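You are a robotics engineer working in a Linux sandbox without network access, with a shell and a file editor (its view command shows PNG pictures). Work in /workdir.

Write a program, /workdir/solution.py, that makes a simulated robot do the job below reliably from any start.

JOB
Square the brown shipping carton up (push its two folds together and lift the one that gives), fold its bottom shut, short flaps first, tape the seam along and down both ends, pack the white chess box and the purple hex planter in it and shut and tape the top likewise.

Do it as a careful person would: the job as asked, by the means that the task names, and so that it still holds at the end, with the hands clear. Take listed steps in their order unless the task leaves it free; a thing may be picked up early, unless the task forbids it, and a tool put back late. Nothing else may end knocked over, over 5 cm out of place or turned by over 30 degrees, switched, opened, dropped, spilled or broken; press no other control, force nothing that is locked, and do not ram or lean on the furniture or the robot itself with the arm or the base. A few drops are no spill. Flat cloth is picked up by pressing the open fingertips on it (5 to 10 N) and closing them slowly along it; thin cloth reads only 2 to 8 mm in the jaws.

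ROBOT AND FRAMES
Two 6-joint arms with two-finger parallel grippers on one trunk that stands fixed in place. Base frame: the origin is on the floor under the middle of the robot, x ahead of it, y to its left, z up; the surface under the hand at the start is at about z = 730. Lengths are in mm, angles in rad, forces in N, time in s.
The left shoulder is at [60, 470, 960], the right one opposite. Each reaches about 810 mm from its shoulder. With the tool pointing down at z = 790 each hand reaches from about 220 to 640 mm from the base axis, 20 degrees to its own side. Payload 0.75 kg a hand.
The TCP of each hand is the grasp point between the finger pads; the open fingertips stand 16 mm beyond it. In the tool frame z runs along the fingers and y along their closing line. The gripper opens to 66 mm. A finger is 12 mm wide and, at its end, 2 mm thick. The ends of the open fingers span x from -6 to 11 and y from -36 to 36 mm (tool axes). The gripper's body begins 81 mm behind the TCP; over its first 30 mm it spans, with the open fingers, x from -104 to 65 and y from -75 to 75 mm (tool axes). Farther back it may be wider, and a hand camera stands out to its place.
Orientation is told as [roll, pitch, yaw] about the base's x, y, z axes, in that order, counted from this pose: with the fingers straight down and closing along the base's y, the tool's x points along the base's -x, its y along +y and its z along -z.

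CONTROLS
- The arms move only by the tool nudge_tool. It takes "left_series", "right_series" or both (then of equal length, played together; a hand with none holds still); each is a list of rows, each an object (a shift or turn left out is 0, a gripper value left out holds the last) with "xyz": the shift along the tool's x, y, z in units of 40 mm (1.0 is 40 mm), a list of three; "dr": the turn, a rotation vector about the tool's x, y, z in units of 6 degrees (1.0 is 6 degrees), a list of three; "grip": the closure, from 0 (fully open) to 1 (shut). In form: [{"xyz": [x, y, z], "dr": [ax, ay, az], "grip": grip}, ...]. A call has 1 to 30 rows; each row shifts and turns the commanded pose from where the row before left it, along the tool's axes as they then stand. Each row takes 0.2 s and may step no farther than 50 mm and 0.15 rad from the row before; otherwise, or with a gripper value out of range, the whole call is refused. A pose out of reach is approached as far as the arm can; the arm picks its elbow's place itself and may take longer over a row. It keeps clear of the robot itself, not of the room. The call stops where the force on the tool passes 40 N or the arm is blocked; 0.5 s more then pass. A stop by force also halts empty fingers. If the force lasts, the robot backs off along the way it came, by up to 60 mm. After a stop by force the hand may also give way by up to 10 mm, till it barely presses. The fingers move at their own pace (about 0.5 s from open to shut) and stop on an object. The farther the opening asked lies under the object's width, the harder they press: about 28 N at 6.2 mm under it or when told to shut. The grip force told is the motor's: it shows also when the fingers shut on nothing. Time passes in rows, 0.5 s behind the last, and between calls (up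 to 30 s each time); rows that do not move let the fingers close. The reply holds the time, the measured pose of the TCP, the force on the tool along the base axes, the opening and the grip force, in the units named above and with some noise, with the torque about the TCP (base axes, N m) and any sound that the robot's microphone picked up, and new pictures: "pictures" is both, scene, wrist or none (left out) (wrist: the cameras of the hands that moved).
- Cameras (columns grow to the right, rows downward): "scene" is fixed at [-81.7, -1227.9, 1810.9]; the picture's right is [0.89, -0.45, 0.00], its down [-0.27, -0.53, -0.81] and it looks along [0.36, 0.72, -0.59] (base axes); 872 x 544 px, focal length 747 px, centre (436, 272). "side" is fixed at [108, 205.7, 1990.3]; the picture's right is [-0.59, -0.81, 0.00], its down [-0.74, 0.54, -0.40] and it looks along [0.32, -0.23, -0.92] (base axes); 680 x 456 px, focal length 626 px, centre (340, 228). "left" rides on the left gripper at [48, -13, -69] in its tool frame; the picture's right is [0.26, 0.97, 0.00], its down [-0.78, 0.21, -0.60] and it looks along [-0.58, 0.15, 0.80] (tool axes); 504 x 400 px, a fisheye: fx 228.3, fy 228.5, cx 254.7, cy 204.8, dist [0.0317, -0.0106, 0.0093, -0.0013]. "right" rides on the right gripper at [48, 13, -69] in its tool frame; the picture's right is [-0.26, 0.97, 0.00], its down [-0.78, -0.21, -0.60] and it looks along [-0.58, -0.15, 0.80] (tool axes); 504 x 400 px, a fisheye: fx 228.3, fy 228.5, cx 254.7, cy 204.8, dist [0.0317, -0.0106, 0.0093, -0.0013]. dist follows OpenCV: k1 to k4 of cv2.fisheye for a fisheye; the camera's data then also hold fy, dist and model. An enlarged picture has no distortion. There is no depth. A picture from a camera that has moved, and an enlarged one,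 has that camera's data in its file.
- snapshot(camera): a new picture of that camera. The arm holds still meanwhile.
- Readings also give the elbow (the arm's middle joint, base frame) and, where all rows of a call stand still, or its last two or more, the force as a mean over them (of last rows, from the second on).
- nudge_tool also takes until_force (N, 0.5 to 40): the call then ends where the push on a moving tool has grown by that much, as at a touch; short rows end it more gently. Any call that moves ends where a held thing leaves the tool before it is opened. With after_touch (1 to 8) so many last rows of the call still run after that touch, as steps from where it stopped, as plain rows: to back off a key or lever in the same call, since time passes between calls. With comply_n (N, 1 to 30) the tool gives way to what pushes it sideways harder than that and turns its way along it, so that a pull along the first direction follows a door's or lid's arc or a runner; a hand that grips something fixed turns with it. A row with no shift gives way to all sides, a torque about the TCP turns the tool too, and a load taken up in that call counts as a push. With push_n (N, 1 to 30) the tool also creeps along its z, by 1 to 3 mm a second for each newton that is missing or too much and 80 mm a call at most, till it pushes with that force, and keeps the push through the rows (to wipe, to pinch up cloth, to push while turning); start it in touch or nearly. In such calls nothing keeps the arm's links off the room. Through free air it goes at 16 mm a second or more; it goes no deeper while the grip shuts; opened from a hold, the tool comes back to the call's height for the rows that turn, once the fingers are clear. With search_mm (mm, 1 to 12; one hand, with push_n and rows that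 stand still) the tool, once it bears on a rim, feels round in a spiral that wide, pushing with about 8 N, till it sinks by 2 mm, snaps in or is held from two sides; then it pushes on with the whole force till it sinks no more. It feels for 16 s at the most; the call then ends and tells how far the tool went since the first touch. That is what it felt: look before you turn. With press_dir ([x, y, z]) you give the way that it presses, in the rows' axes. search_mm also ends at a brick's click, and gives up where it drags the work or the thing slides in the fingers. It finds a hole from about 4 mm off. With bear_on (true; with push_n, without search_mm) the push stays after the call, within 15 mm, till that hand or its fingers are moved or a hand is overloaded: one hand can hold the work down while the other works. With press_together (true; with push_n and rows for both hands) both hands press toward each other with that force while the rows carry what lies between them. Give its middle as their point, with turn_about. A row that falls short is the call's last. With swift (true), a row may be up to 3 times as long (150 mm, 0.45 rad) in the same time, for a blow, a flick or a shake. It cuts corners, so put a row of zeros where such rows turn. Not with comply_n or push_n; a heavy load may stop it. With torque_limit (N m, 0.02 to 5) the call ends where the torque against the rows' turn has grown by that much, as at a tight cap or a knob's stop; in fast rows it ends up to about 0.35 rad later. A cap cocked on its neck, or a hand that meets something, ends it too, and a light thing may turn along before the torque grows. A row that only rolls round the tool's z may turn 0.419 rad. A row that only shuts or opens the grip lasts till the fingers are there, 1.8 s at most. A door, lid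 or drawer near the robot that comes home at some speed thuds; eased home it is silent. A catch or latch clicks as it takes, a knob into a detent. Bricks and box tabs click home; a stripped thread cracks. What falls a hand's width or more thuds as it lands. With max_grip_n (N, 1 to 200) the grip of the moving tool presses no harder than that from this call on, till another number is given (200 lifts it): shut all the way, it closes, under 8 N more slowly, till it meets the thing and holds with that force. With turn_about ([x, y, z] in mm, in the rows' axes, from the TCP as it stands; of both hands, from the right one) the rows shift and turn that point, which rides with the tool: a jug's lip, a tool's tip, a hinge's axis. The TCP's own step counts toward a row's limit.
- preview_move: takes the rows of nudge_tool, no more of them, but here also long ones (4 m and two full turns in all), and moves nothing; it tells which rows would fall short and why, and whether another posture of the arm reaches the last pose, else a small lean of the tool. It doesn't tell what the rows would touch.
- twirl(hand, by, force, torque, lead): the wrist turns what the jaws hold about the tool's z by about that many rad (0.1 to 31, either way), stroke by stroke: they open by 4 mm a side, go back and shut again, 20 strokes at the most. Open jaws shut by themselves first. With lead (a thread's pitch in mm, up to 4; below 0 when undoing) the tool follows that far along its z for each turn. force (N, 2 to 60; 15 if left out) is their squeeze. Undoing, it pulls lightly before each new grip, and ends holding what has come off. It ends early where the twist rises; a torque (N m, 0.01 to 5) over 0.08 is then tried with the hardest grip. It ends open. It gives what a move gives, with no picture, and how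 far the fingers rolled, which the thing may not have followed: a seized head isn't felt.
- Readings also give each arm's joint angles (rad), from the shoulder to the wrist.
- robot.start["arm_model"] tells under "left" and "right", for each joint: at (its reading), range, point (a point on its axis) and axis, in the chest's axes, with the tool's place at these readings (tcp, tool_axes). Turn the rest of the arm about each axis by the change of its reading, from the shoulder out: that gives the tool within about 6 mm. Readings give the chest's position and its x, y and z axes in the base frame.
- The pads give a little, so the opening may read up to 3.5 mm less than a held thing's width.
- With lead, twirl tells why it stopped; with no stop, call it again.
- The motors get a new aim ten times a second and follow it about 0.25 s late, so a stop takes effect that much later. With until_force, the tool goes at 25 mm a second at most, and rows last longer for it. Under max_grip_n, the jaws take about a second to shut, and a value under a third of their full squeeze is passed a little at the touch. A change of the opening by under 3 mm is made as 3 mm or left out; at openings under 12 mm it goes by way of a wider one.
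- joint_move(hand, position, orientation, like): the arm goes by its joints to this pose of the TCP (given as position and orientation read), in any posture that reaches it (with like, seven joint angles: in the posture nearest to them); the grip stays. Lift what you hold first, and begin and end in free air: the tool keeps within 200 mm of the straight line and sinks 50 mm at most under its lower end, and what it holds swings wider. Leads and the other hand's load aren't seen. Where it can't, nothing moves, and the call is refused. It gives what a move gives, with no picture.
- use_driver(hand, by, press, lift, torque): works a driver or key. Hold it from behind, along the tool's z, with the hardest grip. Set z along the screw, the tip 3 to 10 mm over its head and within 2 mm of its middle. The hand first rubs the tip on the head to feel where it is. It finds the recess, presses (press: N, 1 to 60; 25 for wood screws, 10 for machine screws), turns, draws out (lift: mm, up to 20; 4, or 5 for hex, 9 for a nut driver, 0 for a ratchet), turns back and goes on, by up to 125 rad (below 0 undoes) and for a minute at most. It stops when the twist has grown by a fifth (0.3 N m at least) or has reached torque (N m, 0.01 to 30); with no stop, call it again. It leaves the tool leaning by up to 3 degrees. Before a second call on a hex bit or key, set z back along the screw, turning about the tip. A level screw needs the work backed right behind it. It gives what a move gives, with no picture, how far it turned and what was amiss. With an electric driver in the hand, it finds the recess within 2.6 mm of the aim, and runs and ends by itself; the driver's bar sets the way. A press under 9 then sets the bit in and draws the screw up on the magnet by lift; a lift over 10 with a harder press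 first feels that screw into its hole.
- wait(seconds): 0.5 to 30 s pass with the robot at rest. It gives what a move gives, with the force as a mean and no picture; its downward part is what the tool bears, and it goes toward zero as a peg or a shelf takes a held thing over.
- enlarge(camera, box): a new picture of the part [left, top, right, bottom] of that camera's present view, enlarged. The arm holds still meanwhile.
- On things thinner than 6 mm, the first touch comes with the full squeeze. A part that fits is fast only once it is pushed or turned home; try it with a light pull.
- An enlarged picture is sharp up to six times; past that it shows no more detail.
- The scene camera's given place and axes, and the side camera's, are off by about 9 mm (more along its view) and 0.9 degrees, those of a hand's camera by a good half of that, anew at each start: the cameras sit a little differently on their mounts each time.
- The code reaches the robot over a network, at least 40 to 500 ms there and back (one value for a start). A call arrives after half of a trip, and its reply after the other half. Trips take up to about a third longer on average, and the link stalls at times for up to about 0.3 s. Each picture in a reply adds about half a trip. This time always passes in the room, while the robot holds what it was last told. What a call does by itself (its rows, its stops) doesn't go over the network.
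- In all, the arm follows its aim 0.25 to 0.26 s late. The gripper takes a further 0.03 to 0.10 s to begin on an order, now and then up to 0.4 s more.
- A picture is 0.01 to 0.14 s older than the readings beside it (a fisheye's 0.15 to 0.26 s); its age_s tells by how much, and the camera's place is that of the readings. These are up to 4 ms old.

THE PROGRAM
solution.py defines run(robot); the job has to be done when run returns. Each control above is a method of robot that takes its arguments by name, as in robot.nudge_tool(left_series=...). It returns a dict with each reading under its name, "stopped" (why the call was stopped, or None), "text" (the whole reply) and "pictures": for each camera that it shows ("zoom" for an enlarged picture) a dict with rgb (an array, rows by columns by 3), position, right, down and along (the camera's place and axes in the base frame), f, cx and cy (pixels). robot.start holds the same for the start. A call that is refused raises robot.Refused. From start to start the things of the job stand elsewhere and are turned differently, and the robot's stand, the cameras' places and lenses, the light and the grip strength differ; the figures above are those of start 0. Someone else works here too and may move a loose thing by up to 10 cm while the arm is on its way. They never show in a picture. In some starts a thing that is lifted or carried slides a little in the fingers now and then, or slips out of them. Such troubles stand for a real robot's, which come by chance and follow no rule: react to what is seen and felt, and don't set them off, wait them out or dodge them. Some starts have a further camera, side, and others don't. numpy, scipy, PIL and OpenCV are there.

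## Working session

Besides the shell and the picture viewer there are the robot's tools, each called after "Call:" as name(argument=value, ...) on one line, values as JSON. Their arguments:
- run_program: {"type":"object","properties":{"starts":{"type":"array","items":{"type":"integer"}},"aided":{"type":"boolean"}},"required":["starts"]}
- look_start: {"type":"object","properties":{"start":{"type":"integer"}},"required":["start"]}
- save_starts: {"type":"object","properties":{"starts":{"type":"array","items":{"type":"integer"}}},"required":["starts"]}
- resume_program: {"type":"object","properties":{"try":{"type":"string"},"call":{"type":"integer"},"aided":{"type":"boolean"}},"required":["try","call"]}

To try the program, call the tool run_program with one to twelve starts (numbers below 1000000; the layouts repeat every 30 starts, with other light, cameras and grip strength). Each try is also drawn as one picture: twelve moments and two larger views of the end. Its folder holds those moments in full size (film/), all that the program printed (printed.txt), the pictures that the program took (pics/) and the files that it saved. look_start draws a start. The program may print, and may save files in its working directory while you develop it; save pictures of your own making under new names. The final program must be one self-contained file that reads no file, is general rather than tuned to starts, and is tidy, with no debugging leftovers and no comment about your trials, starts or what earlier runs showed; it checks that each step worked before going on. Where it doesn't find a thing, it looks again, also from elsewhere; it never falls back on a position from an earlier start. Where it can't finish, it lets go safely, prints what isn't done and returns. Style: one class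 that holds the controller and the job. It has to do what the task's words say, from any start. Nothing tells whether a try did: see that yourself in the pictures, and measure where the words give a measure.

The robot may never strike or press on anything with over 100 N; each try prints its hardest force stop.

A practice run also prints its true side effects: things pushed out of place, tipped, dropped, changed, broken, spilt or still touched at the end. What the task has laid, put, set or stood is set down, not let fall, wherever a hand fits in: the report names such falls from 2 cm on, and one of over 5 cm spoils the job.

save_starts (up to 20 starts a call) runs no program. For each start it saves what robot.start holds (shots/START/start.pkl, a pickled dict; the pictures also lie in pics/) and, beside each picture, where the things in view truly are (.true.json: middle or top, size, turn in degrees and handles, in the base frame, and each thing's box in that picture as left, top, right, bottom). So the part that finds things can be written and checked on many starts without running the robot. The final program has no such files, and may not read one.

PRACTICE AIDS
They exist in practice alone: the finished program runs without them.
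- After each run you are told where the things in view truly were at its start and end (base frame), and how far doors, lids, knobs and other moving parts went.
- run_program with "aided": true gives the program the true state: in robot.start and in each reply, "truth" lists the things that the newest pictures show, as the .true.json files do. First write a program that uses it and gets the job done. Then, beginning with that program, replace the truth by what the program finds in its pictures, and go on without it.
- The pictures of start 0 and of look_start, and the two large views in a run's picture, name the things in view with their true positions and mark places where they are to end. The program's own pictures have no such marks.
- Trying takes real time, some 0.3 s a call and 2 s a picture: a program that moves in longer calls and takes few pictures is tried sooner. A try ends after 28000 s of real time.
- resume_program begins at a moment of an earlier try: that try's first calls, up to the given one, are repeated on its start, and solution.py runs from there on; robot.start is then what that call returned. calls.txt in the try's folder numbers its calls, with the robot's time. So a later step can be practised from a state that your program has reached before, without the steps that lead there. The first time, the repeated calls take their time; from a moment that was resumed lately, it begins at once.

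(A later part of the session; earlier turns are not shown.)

```bash
cd /workdir; cat src/20_see.py src/25_shapes.py
```

```text
    # ------------------------------------------------------------------ the cameras

    FIELD = 1.1  # radius of a fisheye's picture, in focal lengths
    CELL = 4.0
    MOUNT = {"left": (vec(47.8, -12.8, -69.4), spin((-0.545, -0.4195, 1.262))),
             "right": (vec(47.8, 12.8, -69.4), spin((-0.449, -0.5824, 1.759)))}
    FINGER = solid([(-1.35, -0.2, 15), (8.8, -0.2, 15), (-1.35, 1.4, 15), (8.4, 1.4, 15), (-15.1, 3.4, -25),
                    (19, 3.4, -25), (16.8, 17.8, -25), (-11, 17.8, -25)], 4.0, -20)
    KNUCKLE = solid([(-15, 3, -24), (20, 3, -24), (17, 18, -22), (-30, 5, -64), (26, 3, -60), (-12, 18, -22),
                     (21, 38, -32), (21, 47, -48), (22, 47, -75), (-22, 47, -75), (-24, 4, -75), (22, 4, -75)])
    RAIL = Part(block(48, 170, 40), vec(0, 0, -91), np.eye(3), None)
    CARD, WHITE, PURPLE = vec(1, -0.5, -0.5), vec(0.9, -0.4, 0), vec(0.2, -0.4, 0.2)
    BLUE, ORANGE, BLACK = vec(-0.4, 0, 0.4), vec(0.5, 0, -0.5), vec(-0.15, -0.15, -0.15)

    @staticmethod
    def project(view, d):
        """Pixels of points given in the camera's axes."""
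        radius = np.hypot(d[..., 0], d[..., 1]) + 1e-9
        angle = np.arctan2(radius, d[..., 2])
        return view.centre + view.focal * d[..., :2] * (np.interp(angle, *view.lens) / radius)[..., None]

    @staticmethod
    def pick(image, pixels):
        """Values of an image between its pixels."""
        flat = pixels.reshape(-1, 2).astype(np.float32)
        padded = np.resize(flat, (len(flat) // 256 + 1, 256, 2))
        values = cv2.remap(image, padded, None, cv2.INTER_LINEAR, borderMode=cv2.BORDER_CONSTANT)
        return values.reshape(-1, *image.shape[2:])[:len(flat)].reshape(*pixels.shape[:-1], *image.shape[2:])

    def camera(self, hand, q, errors=None):
        """Where a hand's camera truly is, and its axes, at these readings of the joints."""
        errors = self.errors[hand] if errors is None else errors
        p, R = self.forward(hand, q + errors[:6])
        eye, axes = self.mount(hand, errors[6:])
        return p + R @ eye, R @ axes

    def mount(self, hand, errors):
        eye, axes = self.MOUNT[hand]
        return eye + errors[:3], spin(errors[3:]) @ axes

    def fingers(self, width, body):
        return [Part(body, Y * side * width / 2, np.diag([1.0, side, 1.0]), self.BLACK) for side in (1, -1)]

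    def develop(self, hand, picture):
        """A hand's picture as log colours, with its lens and the readings that belong to it."""
        angles = np.linspace(0, np.pi, 1200)
        bent = angles * (1 + sum(k * np.minimum(angles, 1.3) ** (2 * i + 2) for i, k in enumerate(picture["dist"])))
        view = SimpleNamespace(hand=hand, q=self.angles(hand), width=self.width(hand), lens=(angles, bent),
                               focal=vec(picture["f"], picture["fy"]), centre=vec(picture["cx"], picture["cy"]) - 0.5)
        view.colour = np.log(cv2.GaussianBlur(np.asarray(picture["rgb"], np.float32), (0, 0), 0.6) + 20)
        own, other = (self.balls(h, self.true_angles(h), with_load=False) for h in (hand, HANDS[hand == "left"]))
        view.arms = [np.concatenate([a[-4:], b]) for a, b in zip(own, other)]
        self.mask(view)
        return view

    def mask(self, view, hand_hides=True):
        """Marks where the picture shows the room, and not the lens's rim or the robot."""
        rows, columns = view.colour.shape[:2]
        d = (np.stack(np.meshgrid(np.arange(1.5, columns, 4), np.arange(1.5, rows, 4)), -1) - view.centre) / view.focal
        radius = np.linalg.norm(d, axis=-1, keepdims=True) + 1e-9
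        angle = np.interp(radius, *view.lens[::-1])
        eye, axes = self.mount(view.hand, self.errors[view.hand][6:])
        rays = np.concatenate([d / radius * np.sin(angle), np.cos(angle)], -1) @ axes.T
        clear = radius[..., 0] < self.FIELD
        if hand_hides:
            for part in [self.RAIL, *self.fingers(view.width, self.FINGER), *self.fingers(view.width, self.KNUCKLE)]:
                clear &= np.isinf(self.depths(eye, rays, part))
            place, turned = self.camera(view.hand, view.q)
            sights = (view.arms[0] - place) @ turned @ axes.T
            clear &= (rays @ sights.T < np.sqrt(np.abs((sights ** 2).sum(1) - view.arms[1] ** 2))).all(-1)
        view.clear = cv2.erode(cv2.resize(np.float32(clear), (columns, rows)), np.ones((3, 3), np.uint8), borderValue=0)

    def peek(self, hand, target, side=Z, distance=270):
        """A picture of a place from about that side of it, taken from a free pose near the hand's present one."""
        eye, axes = self.MOUNT[hand]
        sight, options = frame(axes[:, 2] - 0.3 * axes[:, 1], Y), []
        for _ in range(700):
            back = unit(unit(side) + self.dice.normal(size=3) * self.dice.uniform(0, 0.5))
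            R = frame(-back, self.dice.normal(size=3)) @ sight.T
            farther = self.dice.uniform(0, 90)
            q = self.joints(hand, target + back * (distance + farther) - R @ eye, R)
            if q is not None and self.spare(hand, q) > 0.15:
                options.append((900 * norm(back - unit(side)) + 1.5 * farther
                                + norm((q - self.true_angles(hand)) * self.EFFORT), q))
        for _, q in sorted(options, key=lambda option: option[0]):
            if self.clearance(hand, q) > 35:
                self.travel(hand, Way(*self.forward(hand, q), None if len(self.held[hand]) else 0))
                break
        return self.look(hand)

    def look(self, hand):
        """A picture from a hand, taken once the arm has come to rest."""
        self.call("wait", seconds=0.5)
        return self.develop(hand, self.call("snapshot", camera=hand)["pictures"][hand])

    @staticmethod
    def depths(eye, directions, part):
        """How many lengths of each direction away from the eye the part is met."""
        normals = part.body.faces[:, :3] @ part.R.T
        heights = normals @ (eye - part.p) + part.body.faces[:, 3]
        slopes = directions @ normals.T + 1e-12
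        enter = np.where(slopes < 0, -heights / slopes, 0).max(-1)
        leave = np.where(slopes > 0, -heights / slopes, np.inf).min(-1)
        return np.where(enter < leave, enter, np.inf)

    def outline(self, view, camera, parts):
        """The visible points on the parts' contours, with their pixels and the way outward there."""
        eye, axes = camera
        found = []
        for index, (body, p, R, _) in enumerate(parts):
            local_eye = (eye - p) @ R
            facing = body.sides[..., :3] @ local_eye + body.sides[..., 3] > 0
            rim = facing[:, 0] != facing[:, 1]
            points, tangents = body.points[rim], body.tangents[rim]
            outward = np.cross(tangents, points - local_eye)
            outward *= (np.sign((outward * body.sides[rim, :, :3].sum(1)).sum(1))
                        / (np.linalg.norm(outward, axis=1) + 1e-9))[:, None]
            found.append((np.full(len(points), index), points, p + points @ R.T - eye, tangents @ R.T, outward @ R.T))
        owner, local, sight, tangent, outward = map(np.concatenate, zip(*found))
        pixel = self.project(view, sight @ axes)
        along = self.project(view, (sight + tangent) @ axes) - pixel
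        across = along[:, ::-1] * vec(1, -1) / (np.linalg.norm(along, axis=1)[:, None] + 1e-9)
        across *= np.sign(((self.project(view, (sight + outward) @ axes) - pixel) * across).sum(1))[:, None]
        distance = np.linalg.norm(sight, axis=1)
        near, far = (vec([self.depths(eye, sight + outward * gap, part) for part in parts]) for gap in (0.2, 2.5))
        tints = vec([part.tint for part in parts])
        inner = np.isfinite(far.min(0)) & (tints[far.argmin(0)] == tints[owner]).all(1)
        keep = (near.min(0) > 1 - 1.5 / distance) & ~(inner & (far.min(0) < 1 + 4 / distance))
        keep &= self.pick(view.clear, pixel) > 0.99
        return SimpleNamespace(owner=owner[keep], local=local[keep], pixel=pixel[keep], across=across[keep],
                               tint=tints[owner[keep]], inner=inner[keep])

    def match(self, view, camera, parts, reach):
        """Adds to the outline how far outward, within reach, the picture shows an edge, and how clearly."""
        rim = self.outline(view, camera, parts)
        blur = 2 + reach // 8
        steps = np.arange(-reach - blur, reach + blur + 1.0)
        pixels = rim.pixel[:, None] + rim.across[:, None] * steps[:, None]
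        weights = np.where(rim.inner[:, None], 1 / 3, rim.tint)
        profile, clear = (self.pick(view.colour, pixels) * weights[:, None]).sum(2), self.pick(view.clear, pixels)
        span = 2 * reach + 1
        contrast = sum(profile[:, blur - k:blur - k + span] - profile[:, blur + k:blur + k + span]
                       for k in range(1, blur + 1)) / blur
        contrast = np.where(rim.inner[:, None], np.abs(contrast), contrast)
        contrast *= np.minimum(clear[:, :span], clear[:, -span:]) > 0.99
        peak = np.zeros_like(contrast)
        peak[:, 1:-1] = contrast[:, 1:-1] * (contrast[:, 1:-1] >= np.maximum(contrast[:, :-2], contrast[:, 2:]))
        best = np.argmax(np.sqrt(np.maximum(peak, 0)) / (1 + (steps[blur:-blur] / reach) ** 2), 1).clip(1, span - 2)
        before, at, after = (contrast[np.arange(len(best)), best + k] for k in (-1, 0, 1))
        rim.offset = best - reach + np.clip((after - before) / (2 * (2 * at - before - after) + 1e-9), -0.5, 0.5)
        strength = peak[np.arange(len(best)), best]
        rim.trust = np.where(rim.inner, 0.4 * np.clip(strength / 0.1 - 0.4, 0, 1), np.clip(strength / 0.15 - 0.4, 0, 1))
        return rim

    def fit(self, views, stage, guess, spread, reaches=(24, 16, 10, 6, 4, 3)):
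        """The parameters at which stage, which gives a camera and parts for each view, best meets the edges."""
        x = vec(guess)
        for reach in reaches:
            rims = [self.match(view, *shown, reach) for view, shown in zip(views, stage(x))]

            def misses(values):
                out = []
                for view, rim, ((eye, axes), parts) in zip(views, rims, stage(values)):
                    p, R = (vec([part[k] for part in parts])[rim.owner] for k in (1, 2))
                    pixel = self.project(view, (p + np.einsum("nij,nj->ni", R, rim.local) - eye) @ axes)
                    out.append(((pixel - rim.pixel) * rim.across).sum(1) - rim.offset)
                return np.concatenate(out)

            miss, trust = misses(x), np.concatenate([rim.trust for rim in rims])
            slopes = np.column_stack([(misses(x + 0.01 * step) - miss) / 0.01 for step in np.diag(spread)])
            change, away = np.zeros(len(x)), (x - guess) / spread
            for scale in np.geomspace(reach, 0.6 + reach / 8, 6):
                weight = trust / (1 + ((miss + slopes @ change) / scale) ** 2) ** 2 / (1.2 + reach / 8) ** 2
                information = slopes.T @ (slopes * weight[:, None]) + np.eye(len(x))
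                change = -np.linalg.solve(information, slopes.T @ (weight * miss) + away)
            x = x + change * spread
        met = (np.abs(miss + slopes @ change) < 2) & (trust > 0.2)
        outer = ~np.concatenate([rim.inner for rim in rims])
        seen_in = np.repeat(np.arange(len(views)), [len(rim.inner) for rim in rims])
        hits, tries = (np.bincount(seen_in[chosen], minlength=len(views)) for chosen in (met & outer, outer))
        return SimpleNamespace(x=x, doubt=np.sqrt(np.diag(np.linalg.inv(information))) * spread, count=met.sum(),
                               share=hits.sum() / max(tries.sum(), 1), shares=(hits + 8) / (tries + 8))

    def colours(self, views, points):
        """The log colours, less the table's, that the views show at these points; near and steep ones count most."""
        total, weights = 0, 1e-9
        for view in views:
            eye, axes = self.camera(view.hand, view.q)
            pixels, sight = self.project(view, (points - eye) @ axes), eye - points
            weight = (self.pick(view.clear, pixels) > 0.99) * (300 * sight[..., 2] / (sight ** 2).sum(-1)) ** 4
            total = total + (self.pick(view.colour, pixels) - self.tone[view.hand]) * weight[..., None]
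            weights = weights + weight
        return total / weights[..., None], weights > 0.01

    def grid(self, height):
        x, y = np.meshgrid(np.arange(160, 900, self.CELL), np.arange(-800, 480, self.CELL), indexing="ij")
        return np.stack([x, y, np.full_like(x, TABLE + height)], -1)

    def learn_tone(self, hand, views):
        """Notes the colour in which a hand's camera shows the table."""
        colours, seen = self.colours(views, self.grid(0)[15:95, 30:270])
        colours = colours[seen] + self.tone[hand]
        greenness = colours @ vec(-1, 1, 0)
        self.tone[hand] = np.median(colours[greenness >= np.percentile(greenness, 60)], 0)

    def find_patch(self, points, likeness, length, width):
        """Where a rectangle fills a map of likeness (-1 to 1) best, how it is turned, and how well it fills it."""
        reach = np.hypot(length, width) / 2 + 25
        x, y = np.meshgrid(*[np.arange(-(reach // self.CELL), reach // self.CELL + 1) * self.CELL] * 2, indexing="ij")
        found = []
        for yaw in range(0, 180, 5):
            beyond = np.maximum(np.abs(x * cos(yaw) + y * sin(yaw)) - length / 2,
                                np.abs(y * cos(yaw) - x * sin(yaw)) - width / 2)
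            inside, ring = beyond < 0, (beyond > 4) & (beyond < 24)
            scores = cv2.filter2D(np.float32(likeness), -1, np.float32(0.6 * inside / inside.sum() - 0.4 * ring / ring.sum()),
                                  borderType=cv2.BORDER_CONSTANT)
            found.append((scores.max(), yaw, points.reshape(-1, 3)[scores.argmax()]))
        score, yaw, p = max(found, key=lambda f: f[0])
        return p, yaw, score

    # ------------------------------------------------------------------ the things

    LENGTH, WIDTH, FLAP, PLY = 210.0, 140.0, 72.0, 3.8
    WALLS = {WIDTH: block(WIDTH + 2, 93.2, PLY), LENGTH: block(LENGTH + 2, 101, PLY)}
    FLAPS = {WIDTH: block(WIDTH - 4.5, FLAP, PLY), LENGTH: block(LENGTH - 4.5, FLAP, PLY)}
    ROLLER, ROLLER_RADIUS = vec(104.5, -57.5, 29), 13.0
    SHAPES = {
        "chess box": [Part(block(120.5, 52.5, 37), Z * 18.5, np.eye(3), WHITE),
                      Part(block(35, 51, 1), vec(-42.5, 0, 37.5), np.eye(3), BLACK)],
        "planter": [Part(solid([toward(60 * k) * r + Z * z for k in range(6) for r, z in ((21.2, -21), (27.6, 21))], 6.0),
                         Z * 21, np.eye(3), PURPLE)],
        "tape gun": [Part(prism(53.7, 47, 32), Z * 28.5, np.eye(3), ORANGE),
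                     Part(prism(53.7, 1, 48), Z * 52.5, np.eye(3), vec(0.4, 0.3, -0.3)),
                     Part(prism(37.2, 0.6, 40), Z * 53.3, np.eye(3), vec(-0.5, -0.1, 0.2)),
                     Part(block(132, 21.5, 28), vec(-125, -26.4, 28), np.eye(3), BLUE),
                     Part(prism(13.5, 53, 8), ROLLER, np.eye(3), BLACK)]}

    def hinges(self, carton):
        """For each wall its middle, the way outward, its length and half its height."""
        u, v, w = carton.R.T
        d, n = u * cos(carton.angle) + w * sin(carton.angle), w * cos(carton.angle) - u * sin(carton.angle)
        return [(carton.p + shift + out * self.PLY / 2, out, length, half) for shift, out, length, half in (
            (-u * self.LENGTH / 2, n, self.WIDTH, 46.6), (u * self.LENGTH / 2, -n, self.WIDTH, 46.6),
            (-d * self.WIDTH / 2, -w, self.LENGTH, 50.5), (d * self.WIDTH / 2, w, self.LENGTH, 50.5))]

    def panels(self, carton):
        v, parts = carton.R[:, 1], []
        for (middle, out, length, half), folded in zip(self.hinges(carton), np.transpose(carton.flaps)):
            along = np.cross(v, out)
            parts.append(Part(self.WALLS[length], middle, np.column_stack([along, v, out]), self.CARD))
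            for end, angle in zip((-v, v), folded):
                reach, face = end * cos(angle) - out * sin(angle), out * cos(angle) + end * sin(angle)
                parts.append(Part(self.FLAPS[length], middle + end * half + reach * self.FLAP / 2,
                                  np.column_stack([along, reach, face]), self.CARD))
        return parts

    def placed(self, name, p, R):
        return [part._replace(p=p + R @ part.p, R=R @ part.R) for part in self.SHAPES[name]]

    # What each thing is first found by: a patch's colour, its middle in the thing's axes, and its size.
    MARKS = {"carton": ((0.46, 0.08, -0.1), (0, 0, 10), (350, 245)),
             "chess box": ((0.68, 0.5, 0.58), (18, 0, 34), (88, 54)),
             "planter": ((-1.2, -1.9, -1.0), (0, 0, 28), (50, 50)),
             "tape gun": ((-0.35, -0.1, 0.4), (-120, -28, 40), (130, 28))}

    def likeness(self, views, points, colour):
        """How like a colour (-1 to 1) the views show these points; 0 where none shows them."""
        colours, seen = self.colours(views, points)
        metric = np.eye(3) - 0.65 / 3
        return seen * np.clip(3 - 5 * np.linalg.norm((colours - colour) @ metric, axis=-1) / norm(colour @ metric), -1, 1)

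    def spot(self, name, views, near=None):
        """The rough places (x, y, yaw) in which a thing may lie, going by the patch of its colour."""
        colour, middle, size = map(vec, self.MARKS[name])
        points = self.grid(middle[2])
        likeness = self.likeness(views, points, colour)
        if near is not None:
            likeness *= np.linalg.norm((points - near)[..., :2], axis=-1) < 170 + size[0]
        p, yaw, score = self.find_patch(points, likeness, *size)
        yaws = (yaw, yaw + 20, yaw + 40) if name == "planter" else (yaw, yaw + 180)
        return [vec(*(p - turn(Z, a) @ middle)[:2], a) for a in yaws if score > 0.3]

    def locate(self, name, views, near=None):
        """Notes where a thing stands on the table; tells whether the pictures show it."""
        cameras = [self.camera(view.hand, view.q) for view in views]

        def stage(x):
            parts = self.placed(name, vec(x[0], x[1], TABLE + x[3]), turn(Z, x[2]))
            return [(camera, parts) for camera in cameras]

        guesses = self.spot(name, views, near)
        if name in self.places:
            guesses.append((*self.places[name].p[:2], heading(self.places[name].R[:, 0])))
        found = max((self.fit(views, stage, [*guess, 0], vec(12, 12, 12, 1.5), (12, 8, 5, 3)) for guess in guesses),
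                    key=lambda f: f.count, default=None)
        if found is None or found.share < 0.55 or found.count < 15:
            return False
        x, y, yaw, _ = found.x
        if name == "planter" and name in self.places:
            yaw -= 60 * round((yaw - heading(self.places[name].R[:, 0])) / 60)
        self.note(name, vec(x, y, TABLE), turn(Z, yaw))
        return True

    def note(self, name, p, R):
        self.places[name], self.things[name] = Way(p, R), self.placed(name, p, R)

    def find(self, name, hand):
        """Looks for a thing where it was last seen, then from other sides, then all over the table."""
        views = []
        if name in self.places:
            last = self.places[name].p * LEVEL + Z * (TABLE + 20)
            home = unit((self.SHOULDER[hand] - last) * LEVEL)
            for bearing, distance in ((0, 230), (-70, 300), (70, 300)):
                views.append(self.peek(hand, last, Z + 0.4 * turn(Z, bearing) @ home, distance))
                if self.locate(name, views, last):
                    return
        if not self.locate(name, self.survey()):
            raise Unfinished(f"the {name} isn't to be seen")

    def rested(self, carton, height=0.0):
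        """The carton let down on the table."""
        lowest = min(part.p[2] - np.abs(part.R[2]) @ part.body.half for part in self.panels(carton))
        return carton._replace(p=carton.p + Z * (TABLE + height - lowest))

    def note_carton(self, carton):
        self.carton, self.things["carton"] = carton, self.panels(carton)

    def fit_carton(self, views, guess, angle=0.01, flaps=0.01, reaches=(24, 16, 10, 6, 4, 3)):
        """The carton as the views show it; angle and flaps tell how far these may differ from the guess."""
        cameras = [self.camera(view.hand, view.q) for view in views]

        def made(x):
            return self.rested(Carton(guess.p + x[:3], turn(Z, x[3]) @ guess.R, guess.angle + x[4],
                                      guess.flaps + x[5:].reshape(2, 4)), x[2])

        def stage(x):
            parts = self.panels(made(x))
            return [(camera, parts) for camera in cameras]

        spread = np.concatenate([(25, 25, 1, 10, angle), np.broadcast_to(flaps, (2, 4)).ravel()])
        found = self.fit(views, stage, np.zeros(13), spread, reaches)
        found.carton = made(found.x)
        return found
```

```bash
cd /workdir; cat src/30_survey.py src/40_carry.py src/50_flat.py src/60_flaps.py src/99_tail.py
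```

```text
    # ------------------------------------------------------------------ the survey

    # Joint angles from which the hands look at the table; they differ enough to tell each joint's error.
    SURVEY = {"left": ((0.96, 0.35, 1.45, -0.64, 1.35, -1.7), (0.86, 0.92, 0.8, -0.08, 0.64, -2.09),
                       (1.3, 0.97, 0.86, -1.24, 0.52, -2.5), (1.27, 0.4, 1.76, -1.21, 0.99, -0.37),
                       (1.27, 0.48, 1.44, 0.44, 0.75, 0.81), (0.75, 0.97, 0.7, 0.83, 1.63, 0.13),
                       (0.61, 0.78, 1.24, 1.18, 1.41, -0.17)),
              "right": ((0.72, 0.89, 0.81, -0.12, 1.36, 2.46), (1.21, 0.01, 2.11, -0.23, 1.37, 0.42),
                        (0.98, 0.11, 2.55, -2.64, 0.78, -1.41), (1.06, 0.84, 1.16, -1.08, 1.62, -1.55),
                        (0.08, 0, 2.31, -0.38, 0.43, -1.54), (-0.02, 0, 2.03, -0.74, 0.66, -2.12),
                        (-0.13, 0.54, 1.63, 0.82, 1.87, -0.18))}
    ERROR_SPREAD = vec(0.02, 0.02, 0.02, 0.05, 0.05, 0.035, 7, 7, 7, 0.01, 0.01, 0.01)
    FLAT_MIDDLE = TABLE + 6.3

    def park(self, hand):
        self.travel(hand, Way(self.SHOULDER[hand] + vec(270, 0, 90), DOWN, 0))

    def survey(self):
        views = []
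        self.park("right")
        for hand in HANDS:
            for q in self.SURVEY[hand]:
                self.travel(hand, Way(*self.forward(hand, vec(q) + self.errors[hand][:6]), 0))
                views.append(self.look(hand))
            self.park(hand)
        return views

    def flat(self, x, y, yaw):
        return Carton(vec(x, y, self.FLAT_MIDDLE), turn(Z, yaw), 2.0, np.zeros((2, 4)))

    def face_slots(self, views, place):
        """Turns a flat's place by half a turn where its dark slots lie on the other side of its middle."""
        flat = self.flat(*place)
        slots = vec([[(side * 35 + x, y, 5) for x in range(-6, 7) for y in (-105, -90, -75, -60, 60, 75, 90, 105)]
                     for side in (-1, 1)])
        depth = np.zeros(2)
        for view in views:
            colours, seen = self.colours([view], flat.p + slots @ flat.R.T)
            light, seen = colours.mean(-1).reshape(2, 13, 8), seen.reshape(2, 13, 8).all(1)
            depth += ((light.max(1) - light.min(1)) * seen).sum(1)
        return place + vec(0, 0, 180 * (depth[1] > depth[0]))

    def calibrate(self, views):
        """Finds the errors of the joints' readings and of the cameras' mounts, and where the flat lies."""
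        own = []
        for hand in HANDS:
            taken = [view for view in views if view.hand == hand]
            mean = SimpleNamespace(**vars(taken[0]))
            mean.colour = np.log(np.mean([np.exp(view.colour) for view in taken], 0))
            self.mask(mean, hand_hides=False)
            own.append(mean)
            self.errors[hand][6:] = self.fit(
                [mean], lambda x: [(self.mount(hand, x), self.fingers(mean.width, self.FINGER))], np.zeros(6),
                self.ERROR_SPREAD[6:], (32, 24, 16, 10, 6, 4)).x
            for view in taken:
                self.mask(view)
            self.learn_tone(hand, taken)

        def stage(x):
            errors, panels = {"left": x[:12], "right": x[12:24]}, self.panels(self.flat(*x[24:]))
            return ([(self.camera(view.hand, view.q, errors[view.hand]), panels) for view in views]
                    + [(self.mount(view.hand, errors[view.hand][6:]), self.fingers(view.width, self.FINGER))
                       for view in own])

        places = self.spot("carton", views)
        if not places:
            raise Unfinished("the flat carton isn't to be seen")
        place = places[0]
        for reaches, slack in (((48, 40, 32, 24, 16, 10, 6), vec([1] * 6 + [0.1] * 6)), ((8, 6, 4, 3, 3), 1)):
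            spread = np.concatenate([self.ERROR_SPREAD * slack, self.ERROR_SPREAD * slack, (40, 40, 15)])
            found = self.fit(views + own, stage, np.concatenate([*self.errors.values(), place]), spread, reaches)
            self.errors = {"left": found.x[:12], "right": found.x[12:24]}
            place = self.face_slots(views, found.x[24:])
        for hand in HANDS:
            self.goal[hand] = Way(*self.pose(hand))
        return self.flat(*place), found

    def take_stock(self):
        """Looks the table over, calibrates the arms and finds the things."""
        self.anchor()
        self.things = {"back of the table": [Part(block(300, 540, height), vec(x, -215, TABLE + height / 2), np.eye(3), None)
                                             for x, height in ((785, 90), (840, 280))],
                       "unseen things": [Part(block(900, 1800, 60), vec(450, 0, TABLE + 30), np.eye(3), None)]}
        for _ in range(3):
            views = self.survey()
            flat, found = self.calibrate(views)
            if found.share > 0.8 and found.shares.min() > 0.55:
                break
        else:
            raise Unfinished("the pictures of the flat carton don't agree")
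        self.note_carton(flat)
        for name in self.SHAPES:
            if not self.locate(name, views):
                self.find(name, "left")
        del self.things["unseen things"]

    # ------------------------------------------------------------------ taking and carrying

    # The opening at which the fingers hold each thing, and how hard they may press it.
    HOLDS = {"chess box": (51, 18), "planter": (44, 12), "tape gun": (22, 200)}

    @staticmethod
    def holding(place, grip):
        """The hand's pose for a thing in this place; grip is that pose in the thing's axes."""
        return Way(place.p + place.R @ grip.p, place.R @ grip.R)

    def holds(self, hand, name):
        return abs(self.width(hand) - self.HOLDS[name][0]) < 8

    def take(self, name, hand, grips, ahead):
        """Grasps a thing by the (cost, grip) that best suits it and the places that ahead lists for it."""
        for _ in range(6):
            place = self.places[name]
            plans = []
            for cost, grip in grips:
                way = self.holding(place, grip)
                plans += [(cost + more, [Way(way.p - way.R[:, 2] * 55, way.R, 0), way]
                           + [self.holding(later, grip) for later in places]) for more, places in ahead(place)]
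            above, way, *later = self.choose(hand, plans, (name, "table", "carton"))
            grip = Way((way.p - place.p) @ place.R, place.R.T @ way.R)
            self.travel(hand, above)
            if not self.locate(name, [self.look(hand)], place.p):
                self.find(name, hand)
                continue
            now = self.holding(self.places[name], grip)
            if norm(now.p - way.p) > 15 or norm(twist(now.R.T @ way.R)) > 0.15:
                continue
            self.move(**{hand: Way(now.p - now.R[:, 2] * 36, now.R)})
            self.settle(hand)
            if self.move(**{hand: now}, step=12):
                self.grip(hand, 1, self.HOLDS[name][1])
                if self.holds(hand, name):
                    self.bear(name, hand, grip)
                    return grip, later
            self.let_go(hand)
            self.find(name, hand)
        raise Unfinished(f"the {name} can't be grasped")

    def bear(self, name, hand, grip):
        """Notes that a thing now rides with a hand."""
        self.things.pop(name, None)
        balls = []
        for part in self.SHAPES[name]:
            half = part.body.half
            radius, count = np.sort(half)[1] + 3, int(np.ceil(half.max() / np.sort(half)[1]))
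            along = part.R[:, half.argmax()] * max(half.max() - radius * 0.7, 0)
            balls += [(*((part.p + along * share - grip.p) @ grip.R), radius)
                      for share in (np.linspace(-1, 1, count) if count > 1 else [0])]
        self.held[hand] = vec(balls)

    def let_go(self, hand, back=55):
        self.grip(hand, 0)
        self.held[hand], self.load[hand], self.point[hand] = np.zeros((0, 4)), None, self.FINGERTIP
        self.move(**{hand: self.shifted(hand, -self.goal[hand].R[:, 2] * back)}, step=20)

    def clear_table(self):
        """Moves the two things that are to be packed to either side of the room that the hands need."""
        names = sorted(("chess box", "planter"), key=lambda name: self.places[name].p[0])
        spots = dict(zip(names, (vec(290, 195, TABLE), vec(510, 195, TABLE))))
        if norm(self.places[names[1]].p - spots[names[0]]) < norm(self.places[names[0]].p - spots[names[1]]):
            names.reverse()
        for name, other in (names, names[::-1]):
            for _ in range(6):
                place = self.places[name]
                if norm(place.p - spots[name]) < 25 and (name == "planter" or abs(place.R[0, 0]) < 0.3):
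                    break
                try:
                    self.shift(name, "left", spots[name], self.places[other].p)
                except Unfinished:
                    self.park("left")
                    self.shift(name, "right", spots[name], self.places[other].p)
                    self.park("right")
            else:
                raise Unfinished(f"the {name} can't be moved aside")

    def shift(self, name, hand, spot, obstacle):
        """Carries a thing to a spot close above the table; where that is out of reach, a little toward the middle."""
        yaws, offsets = ((0, 180), (0, -30, 30)) if name == "chess box" else (range(0, 360, 60), (0,))
        grips = [(abs(tilt) + 3 * abs(lean) + abs(offset) / 2,
                  Way(vec(offset, 0, 29 + abs(lean) / 3), turn(Z, yaw) @ turn(Y, tilt) @ turn(X, lean) @ DOWN))
                 for yaw in yaws for offset in offsets for tilt in range(-48, 49, 12) for lean in range(-20, 21, 10)]

        def ahead(place):
            across = wrap(90 - heading(place.R[:, 0]), 180)
            turns = (across, across - 180 * np.sign(across)) if name == "chess box" else (0, -40, 40)
            nearer = place.p + 70 * unit(vec(400, 130, TABLE) - place.p)
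            for cost, end, by in [(abs(by) / 10, spot, by) for by in turns] + [(300, nearer, 0)]:
                line = place.p + (end - place.p) * np.linspace(0, 1, 7)[:, None]
                lift = Z * (48 if np.linalg.norm(line[1:] - obstacle, axis=1).min() < 95 else 16)
                yield cost, [*(Way(p + lift, turn(Z, by * k / 6) @ place.R) for k, p in enumerate(line)),
                             Way(end + Z, turn(Z, by) @ place.R)]

        grip, ways = self.take(name, hand, grips, ahead)
        if self.move(**{hand: ways[:-1]}, step=25):
            self.move(**{hand: ways[-1]}, step=10)
        p, R = self.pose(hand)
        self.note(name, (p - R @ grip.R.T @ grip.p) * LEVEL + Z * TABLE, turn(Z, heading(R @ grip.R[0])))
        self.let_go(hand)
        if not self.locate(name, [self.look(hand)], self.places[name].p):
            self.find(name, hand)

    # ------------------------------------------------------------------ from flat to standing

    FLAT_PLACE, FLAT_HEADING = vec(412, -165, 0), -90.0

    def see_flat(self):
        views = []
        for side in (vec(-0.2, -0.3, 1), vec(-0.5, 0.2, 1), vec(0.2, -0.6, 1)):
            views.append(self.peek("right", self.carton.p, side, 320))
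            found = self.fit_carton(views, self.carton)
            for place in self.spot("carton", views)[:int(found.share < 0.8)]:
                place[2] -= 180 * round((place[2] - heading(self.carton.R[:, 0])) / 180)
                found = self.fit_carton(views, self.flat(*place))
            if found.share > 0.8 and found.count > 50:
                return self.note_carton(found.carton)
        raise Unfinished("the flat carton isn't to be seen")

    def pressing(self, hand, points):
        """The poses in which shut fingers, leaning no more than they must, pass through these points."""
        out = unit((np.mean(points, 0) - self.SHOULDER[hand]) * LEVEL)
        frames = [(tilt, frame(out * sin(tilt) - Z * cos(tilt), np.cross(Z, out))) for tilt in (12, 20, 28, 36, 44)]
        return self.choose(hand, [(tilt, [self.at_tip(p, R, 1) for p in points]) for tilt, R in frames])

    def slide_flat(self, spots, to, by):
        """Presses on the flat at spots (by hand, from its middle), and so moves it and turns it."""
        middle = self.carton.p * LEVEL + Z * (TABLE + 12)
        ways = {h: self.pressing(h, [middle + (to - middle) * LEVEL * share + turn(Z, by * share) @ spot
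                                     for share in np.linspace(0, 1, 5)]) for h, spot in spots.items()}
        for h, (first, *_) in ways.items():
            self.travel(h, first._replace(p=first.p + Z * 35))
        if self.move(**{h: w[0]._replace(push=-Z * 9) for h, w in ways.items()}, step=12):
            self.move(**{h: [way._replace(push=-Z * 9) for way in w] for h, w in ways.items()}, step=16)
        self.move(**{h: [self.shifted(h, Z * z) for z in (0, 2, 5, 10, 45)] for h in ways})
        self.note_carton(self.flat(*to[:2], heading(self.carton.R[:, 0]) + by))

    def arrange_flat(self):
        """Lays the flat between the hands, its bottom flaps toward the robot."""
        for _ in range(14):
            by, off = wrap(self.FLAT_HEADING - heading(self.carton.R[:, 0])), (self.carton.p - self.FLAT_PLACE) * LEVEL
            if abs(by) < 5 and abs(off[0]) < 15 and abs(off[1]) < 30:
                return
            if abs(by) < 5 or norm(off - Y * 40) > 70:
                self.slide_flat({"right": np.zeros(3)}, self.FLAT_PLACE + Y * 40 * (abs(by) >= 5), 0)
            else:
                stroke = by / np.ceil(abs(by) / 55)
                line = toward(90 - stroke / 2)
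                self.slide_flat({"left": line * 100, "right": line * -80}, self.FLAT_PLACE + Y * 40 * (stroke != by), stroke)
                self.travel("left", Way(vec(400, 150, 920), DOWN))
            self.see_flat()
        raise Unfinished("the flat carton can't be laid straight")

    def see_carton(self, hand, sides, distance=300, angles=(), **freedom):
        """Looks at the carton from these sides, and from more till the pictures agree with one shape and place."""
        views = [self.peek(hand, self.carton.p + Z * 30, side, distance) for side in sides]
        guesses = [self.carton._replace(angle=angle) for angle in angles or [self.carton.angle]]
        best = self.fit_carton(views, guesses[0], **freedom)
        for side in (Z, turn(Z, 60) @ sides[0], turn(Z, -60) @ sides[0], None):
            if best.share > 0.75:
                return self.note_carton(best.carton)
            if side is not None:
                views.append(self.peek(hand, self.carton.p, side, distance + 60))
                points = self.grid(self.carton.p[2] - TABLE)
                card = self.likeness(views, points, self.MARKS["carton"][0]) > 0
                card &= np.linalg.norm(points - self.carton.p, axis=-1) < 300
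                middle = points[card].mean(0) if card.any() else self.carton.p
                best = max((self.fit_carton(views, guess, **freedom, reaches=(40, 32, 24, 16, 10, 6))
                            for guess in [best.carton] + [guess._replace(p=middle) for guess in guesses]),
                           key=lambda found: found.share)
                best = self.fit_carton(views, best.carton, **freedom)
        raise Unfinished("the carton isn't as expected")

    def bar_left_fold(self):
        """Plants the left fingertips on the table beside the left fold."""
        u = self.carton.R[:, 0]
        fold = (self.carton.p - u * (self.LENGTH + self.WIDTH * cos(self.carton.angle)) / 2) * LEVEL + Z * TABLE
        above, near, planted = self.choose("left", [
            (0, [self.at_tip(fold - u * gap + Z * z, frame(u * sin(40) - Z * cos(40), side * u), 1)
                 for gap, z in ((30, 35), (10, 9), (10, 1))]) for side in (1, -1)])
        self.travel("left", above)
        self.move(left=near, step=12)
        self.move(left=planted._replace(push=-Z * 7), step=4)

    def fork(self, crease, angle, tilt, push, out=0, up=0, inner=False):
        """The open right hand at the right fold, with the walls at an angle; its outer fingertip is on the fold."""
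        u = self.carton.R[:, 0]
        R = frame(-u * sin(tilt) - Z * cos(tilt), -u)
        fold = crease + (u * cos(angle) + Z * sin(angle)) * self.WIDTH
        return Way(fold + u * out + Z * up - R @ vec(2.5, 33 if inner else -33, 16), R, 0, push)

    def lift_right_fold(self):
        """Pushes the two folds together and lifts the right one till the walls part; gives the crease below it."""
        u, start = self.carton.R[:, 0], self.carton.angle
        crease = (self.carton.p + u * (self.LENGTH - self.WIDTH * cos(start)) / 2) * LEVEL + Z * (TABLE + self.PLY)
        up, lifted = -2.2 if start < 10 else -8, np.clip(start + 15, 32, 87)

        def span():
            p, R = self.pose("right")
            return p + R @ vec(2.5, -33, 16) - self.tip("left")

        self.travel("right", self.fork(crease, start, 22, None, 22, 30))
        for force in (8, 8, 10, 10, 12, 12) if start < 10 else (2,):
            self.move(right=self.fork(crease, start, 22, None, 22, up), step=10)
            self.settle("right", 0.8)
            self.move(right=[self.fork(crease, start, 22, push, out, up) for push, out in ((None, 4), (-u * force, -6))], step=6)
            self.probe(f"pushed {up:.1f} z{span()[2]+self.tip('left')[2]-TABLE:.1f}")
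            before = norm(span())
            crease = crease + u * ((self.tip("left") - crease) @ u + self.LENGTH + 3)
            self.move(right=[self.fork(crease, start + (lifted - start) * share, 22, -u * force * (1 - share ** 2 / 2), 0, up)
                             for share in (0.25, 0.5, 0.75, 1)], step=5)
            shortened = before - norm(span())
            self.probe(f"lifted {shortened:.1f}")
            if start >= 10 or 6 < shortened < 22:
                return crease + u * ((self.tip("left") - crease) @ u + self.LENGTH + 3), lifted
            if shortened < 14:
                self.move(right=[self.fork(crease, angle, 22, None, out) for angle, out in ((16, 7), (4, 4), (3, 22))], step=12)
            else:
                self.move(right=self.fork(crease, start, 22, None, 22, 30))
            up = max(up + (1.8 if shortened < 14 else -2.2), -6)
        raise Unfinished("the flat carton doesn't open")

    def overfold(self, crease, start):
        """Leads the right fold round till the walls stand square, and presses them on to their stop to set the creases."""
        u = self.carton.R[:, 0]
        self.move(right=[self.fork(crease, angle, min(22, 43 - angle * 0.35), -u * 1.5, 0, -4)
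                         for angle in np.linspace(start, 89, 6)[1:]], step=8)
        self.move(right=self.fork(crease, 89, 6, -Z * 13, -65, self.PLY, inner=True), step=4)
        self.probe("pressed")
        self.move(left=[self.shifted("left", by) for by in (Z * 12, Z * 50 - u * 60, Z * 130 - u * 170)], step=25)
        self.probe("left off")
        self.move(right=[self.fork(crease, angle, 4, -Z * press, -65, self.PLY, inner=True)
                         for angle, press in ((98, 12), (107, 9), (116, 6), (125, 5), (135, 5), (135, 9))], step=10)
        self.probe("over")
        self.call("wait", seconds=4)
        self.move(right=[self.fork(crease, angle, 4, None, -65, self.PLY + up, inner=True)
                         for angle, up in ((134, 0), (122, 2), (110, 6), (100, 14), (95, 50))], step=12)
        self.probe("released")
        self.note_carton(self.rested(self.carton._replace(p=crease - u * self.LENGTH / 2, angle=86.0)))

    def square(self):
        for _ in range(6):
            self.bar_left_fold()
            astray = self.tip("left")[1] - self.FLAT_PLACE[1] - 190
            if astray > 45:
                self.move(left=[self.shifted("left", Z * 8), self.shifted("left", Z * 8 - Y * astray),
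                                self.shifted("left", Z * 130)], step=15)
                self.note_carton(self.carton._replace(p=self.carton.p - Y * (astray - 10)))
            else:
                self.overfold(*self.lift_right_fold())
            self.see_carton("right", [vec(-1, -0.2, 0.8), vec(-0.2, -0.6, 1)], angles=(self.carton.angle, 60, 30), angle=15)
            if self.carton.angle > 85:
                return
        raise Unfinished("the carton doesn't stay square")

    WORK_PLACE, WORK_HEADING = vec(350, -125, 0), -42.0

    def stand_up(self):
        """Pinches the upper wall through the near opening, and stands the tube on its far flaps."""
        tube = self.carton
        u, v, _ = tube.R.T
        edge = self.hinges(tube)[3][0] - v * 120.5

        def hook(inward, height, tilt):
            along, up = v * cos(tilt) - Z * sin(tilt), v * sin(tilt) + Z * cos(tilt)
            return Way(edge + v * inward + Z * height - along * 16 + up * 33, frame(along, -up), 0)

        def raised(share, height):
            M = turn(Z, wrap(self.WORK_HEADING - heading(u)) * max(0, 2 * share - 1)) @ turn(-u, 90 * min(1, 2 * share))
            return self.rested(tube._replace(p=tube.p + (self.WORK_PLACE - tube.p) * share, R=M @ tube.R), height)

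        grip = Way((edge + v * 72 - tube.p) @ tube.R, tube.R.T @ frame(v, -Z))
        self.travel("right", hook(-20, 60, 46))
        self.move(right=hook(-20, -22, 40), step=20)
        self.settle("right")
        self.move(right=[hook(10, -25, 34), hook(45, -26, 24), hook(80, -25, 14)], step=15)
        self.grip("right", 1)
        self.probe("pinched")
        self.move(right=[self.holding(raised(share, 26), grip) for share in np.linspace(0.1, 1, 19)], step=25)
        self.probe("raised")
        self.move(right=self.holding(raised(1, -1), grip), step=8)
        self.grip("right", 0.6)
        self.move(right=self.shifted("right", Z * 120))
        self.note_carton(raised(1, 0))

    # ------------------------------------------------------------------ the flaps

    def upper_end(self):
        return int(self.carton.R[2, 1] > 0)

    def rim(self):
        """The middle of the standing carton's rim, and the ways along its seam (to the left) and across it."""
        along = self.carton.R[:, 0] * np.sign(self.carton.R[:, 0] @ toward(125))
        return self.carton.p + Z * 50.5, along, np.cross(along, Z)

    def expect(self, wall, angle):
        flaps = self.carton.flaps.copy()
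        flaps[self.upper_end(), wall] = angle
        self.note_carton(self.carton._replace(flaps=flaps))

    def see_standing(self, hand="right", doubt=6):
        """Updates the standing carton's place, squareness and upper flaps."""
        _, along, across = self.rim()
        flaps = np.full((2, 4), 0.5)
        flaps[self.upper_end()] = doubt
        near = unit((self.SHOULDER[hand] - self.carton.p) * LEVEL)
        self.see_carton(hand, [Z + 0.7 * turn(Z, bearing) @ near for bearing in (-40, 50)], 290, angle=4, flaps=flaps)

    def fold(self, wall, path):
        """Runs a finger's back over a flap's edge and follows it inward.

        The path gives that finger's tip: how far inward of and above the crease, its tilt, the grip's closure,
        and the force with which it presses down so that the carton doesn't slide.
        """
        middle, out, _, half = self.hinges(self.carton)[wall]
        crease = middle + Z * half - out * self.PLY / 2

        def way(inward, height, tilt, grip, press, side, skew):
            ahead = turn(Z, skew) @ out
            along, across = ahead * sin(tilt) - Z * cos(tilt), -ahead * cos(tilt) - Z * sin(tilt)
            return self.at_tip(crease - out * inward + Z * height - across * 33 * (1 - grip), frame(along, side * across),
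                               grip, -Z * press)

        skews = (0,) if wall < 2 else range(-45, 46, 15)
        ways = self.choose("right", [(abs(skew) / 3, [way(*step, side, skew) for step in path])
                                     for side in (1, -1) for skew in skews])
        self.travel("right", ways[0]._replace(p=ways[0].p + Z * 25))
        self.move(right=ways[0], step=15)
        self.settle("right")
        self.move(right=ways[1:], step=10)
        self.probe(f"folded {wall}")

    def fold_short_flap(self, wall):
        """Folds a short flap in and pinches it against its wall, so that it springs back no farther than level."""
        self.fold(wall, [(-42, 68, 45, 0, 0), (-39, 60, 45, 0, 9), (-28, 55, 45, 0, 8), (-8, 47, 45, 0, 4),
                         (16, 38, 45, 0, 3), (36, 22, 38, 0, 2), (45, 5, 22, 0, 2), (40, -10, 8, 0, 2), (32, -22, 0, 0, 2),
                         (20, -22, 0, 0.45, 0), (8, -22, 0, 0.75, 0), (5, -22, 0, 1, 0)])
        self.grip("right", 0.5)
        self.move(right=self.shifted("right", Z * 125))
        self.expect(wall, 88)

    def fold_long_flap(self, wall):
        self.fold(wall, [(-42, 68, 46, 0, 0), (-39, 60, 46, 0, 15), (-28, 55, 46, 0, 14), (-8, 47, 46, 0, 8),
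                         (14, 38, 45, 0, 6), (30, 24, 35, 0, 6), (43, 11, 25, 0, 6), (48, 2, 18, 0, 7)])
        inward = -self.hinges(self.carton)[wall][1]
        self.move(right=[self.shifted("right", by) for by in (Z * 28 - inward * 4, Z * 75 - inward * 18)], step=20)
        self.expect(wall, 43)

    def fold_flaps(self):
        _, along, across = self.rim()
        outward = [hinge[1] for hinge in self.hinges(self.carton)]
        for wall in sorted((0, 1), key=lambda wall: -outward[wall] @ along):
            self.fold_short_flap(wall)
            self.see_standing()
        self.mark("short")
        for wall in sorted((2, 3), key=lambda wall: outward[wall] @ across):
            self.fold_long_flap(wall)
            self.see_standing()

def run(robot):
    CartonPacker(robot).run()
```

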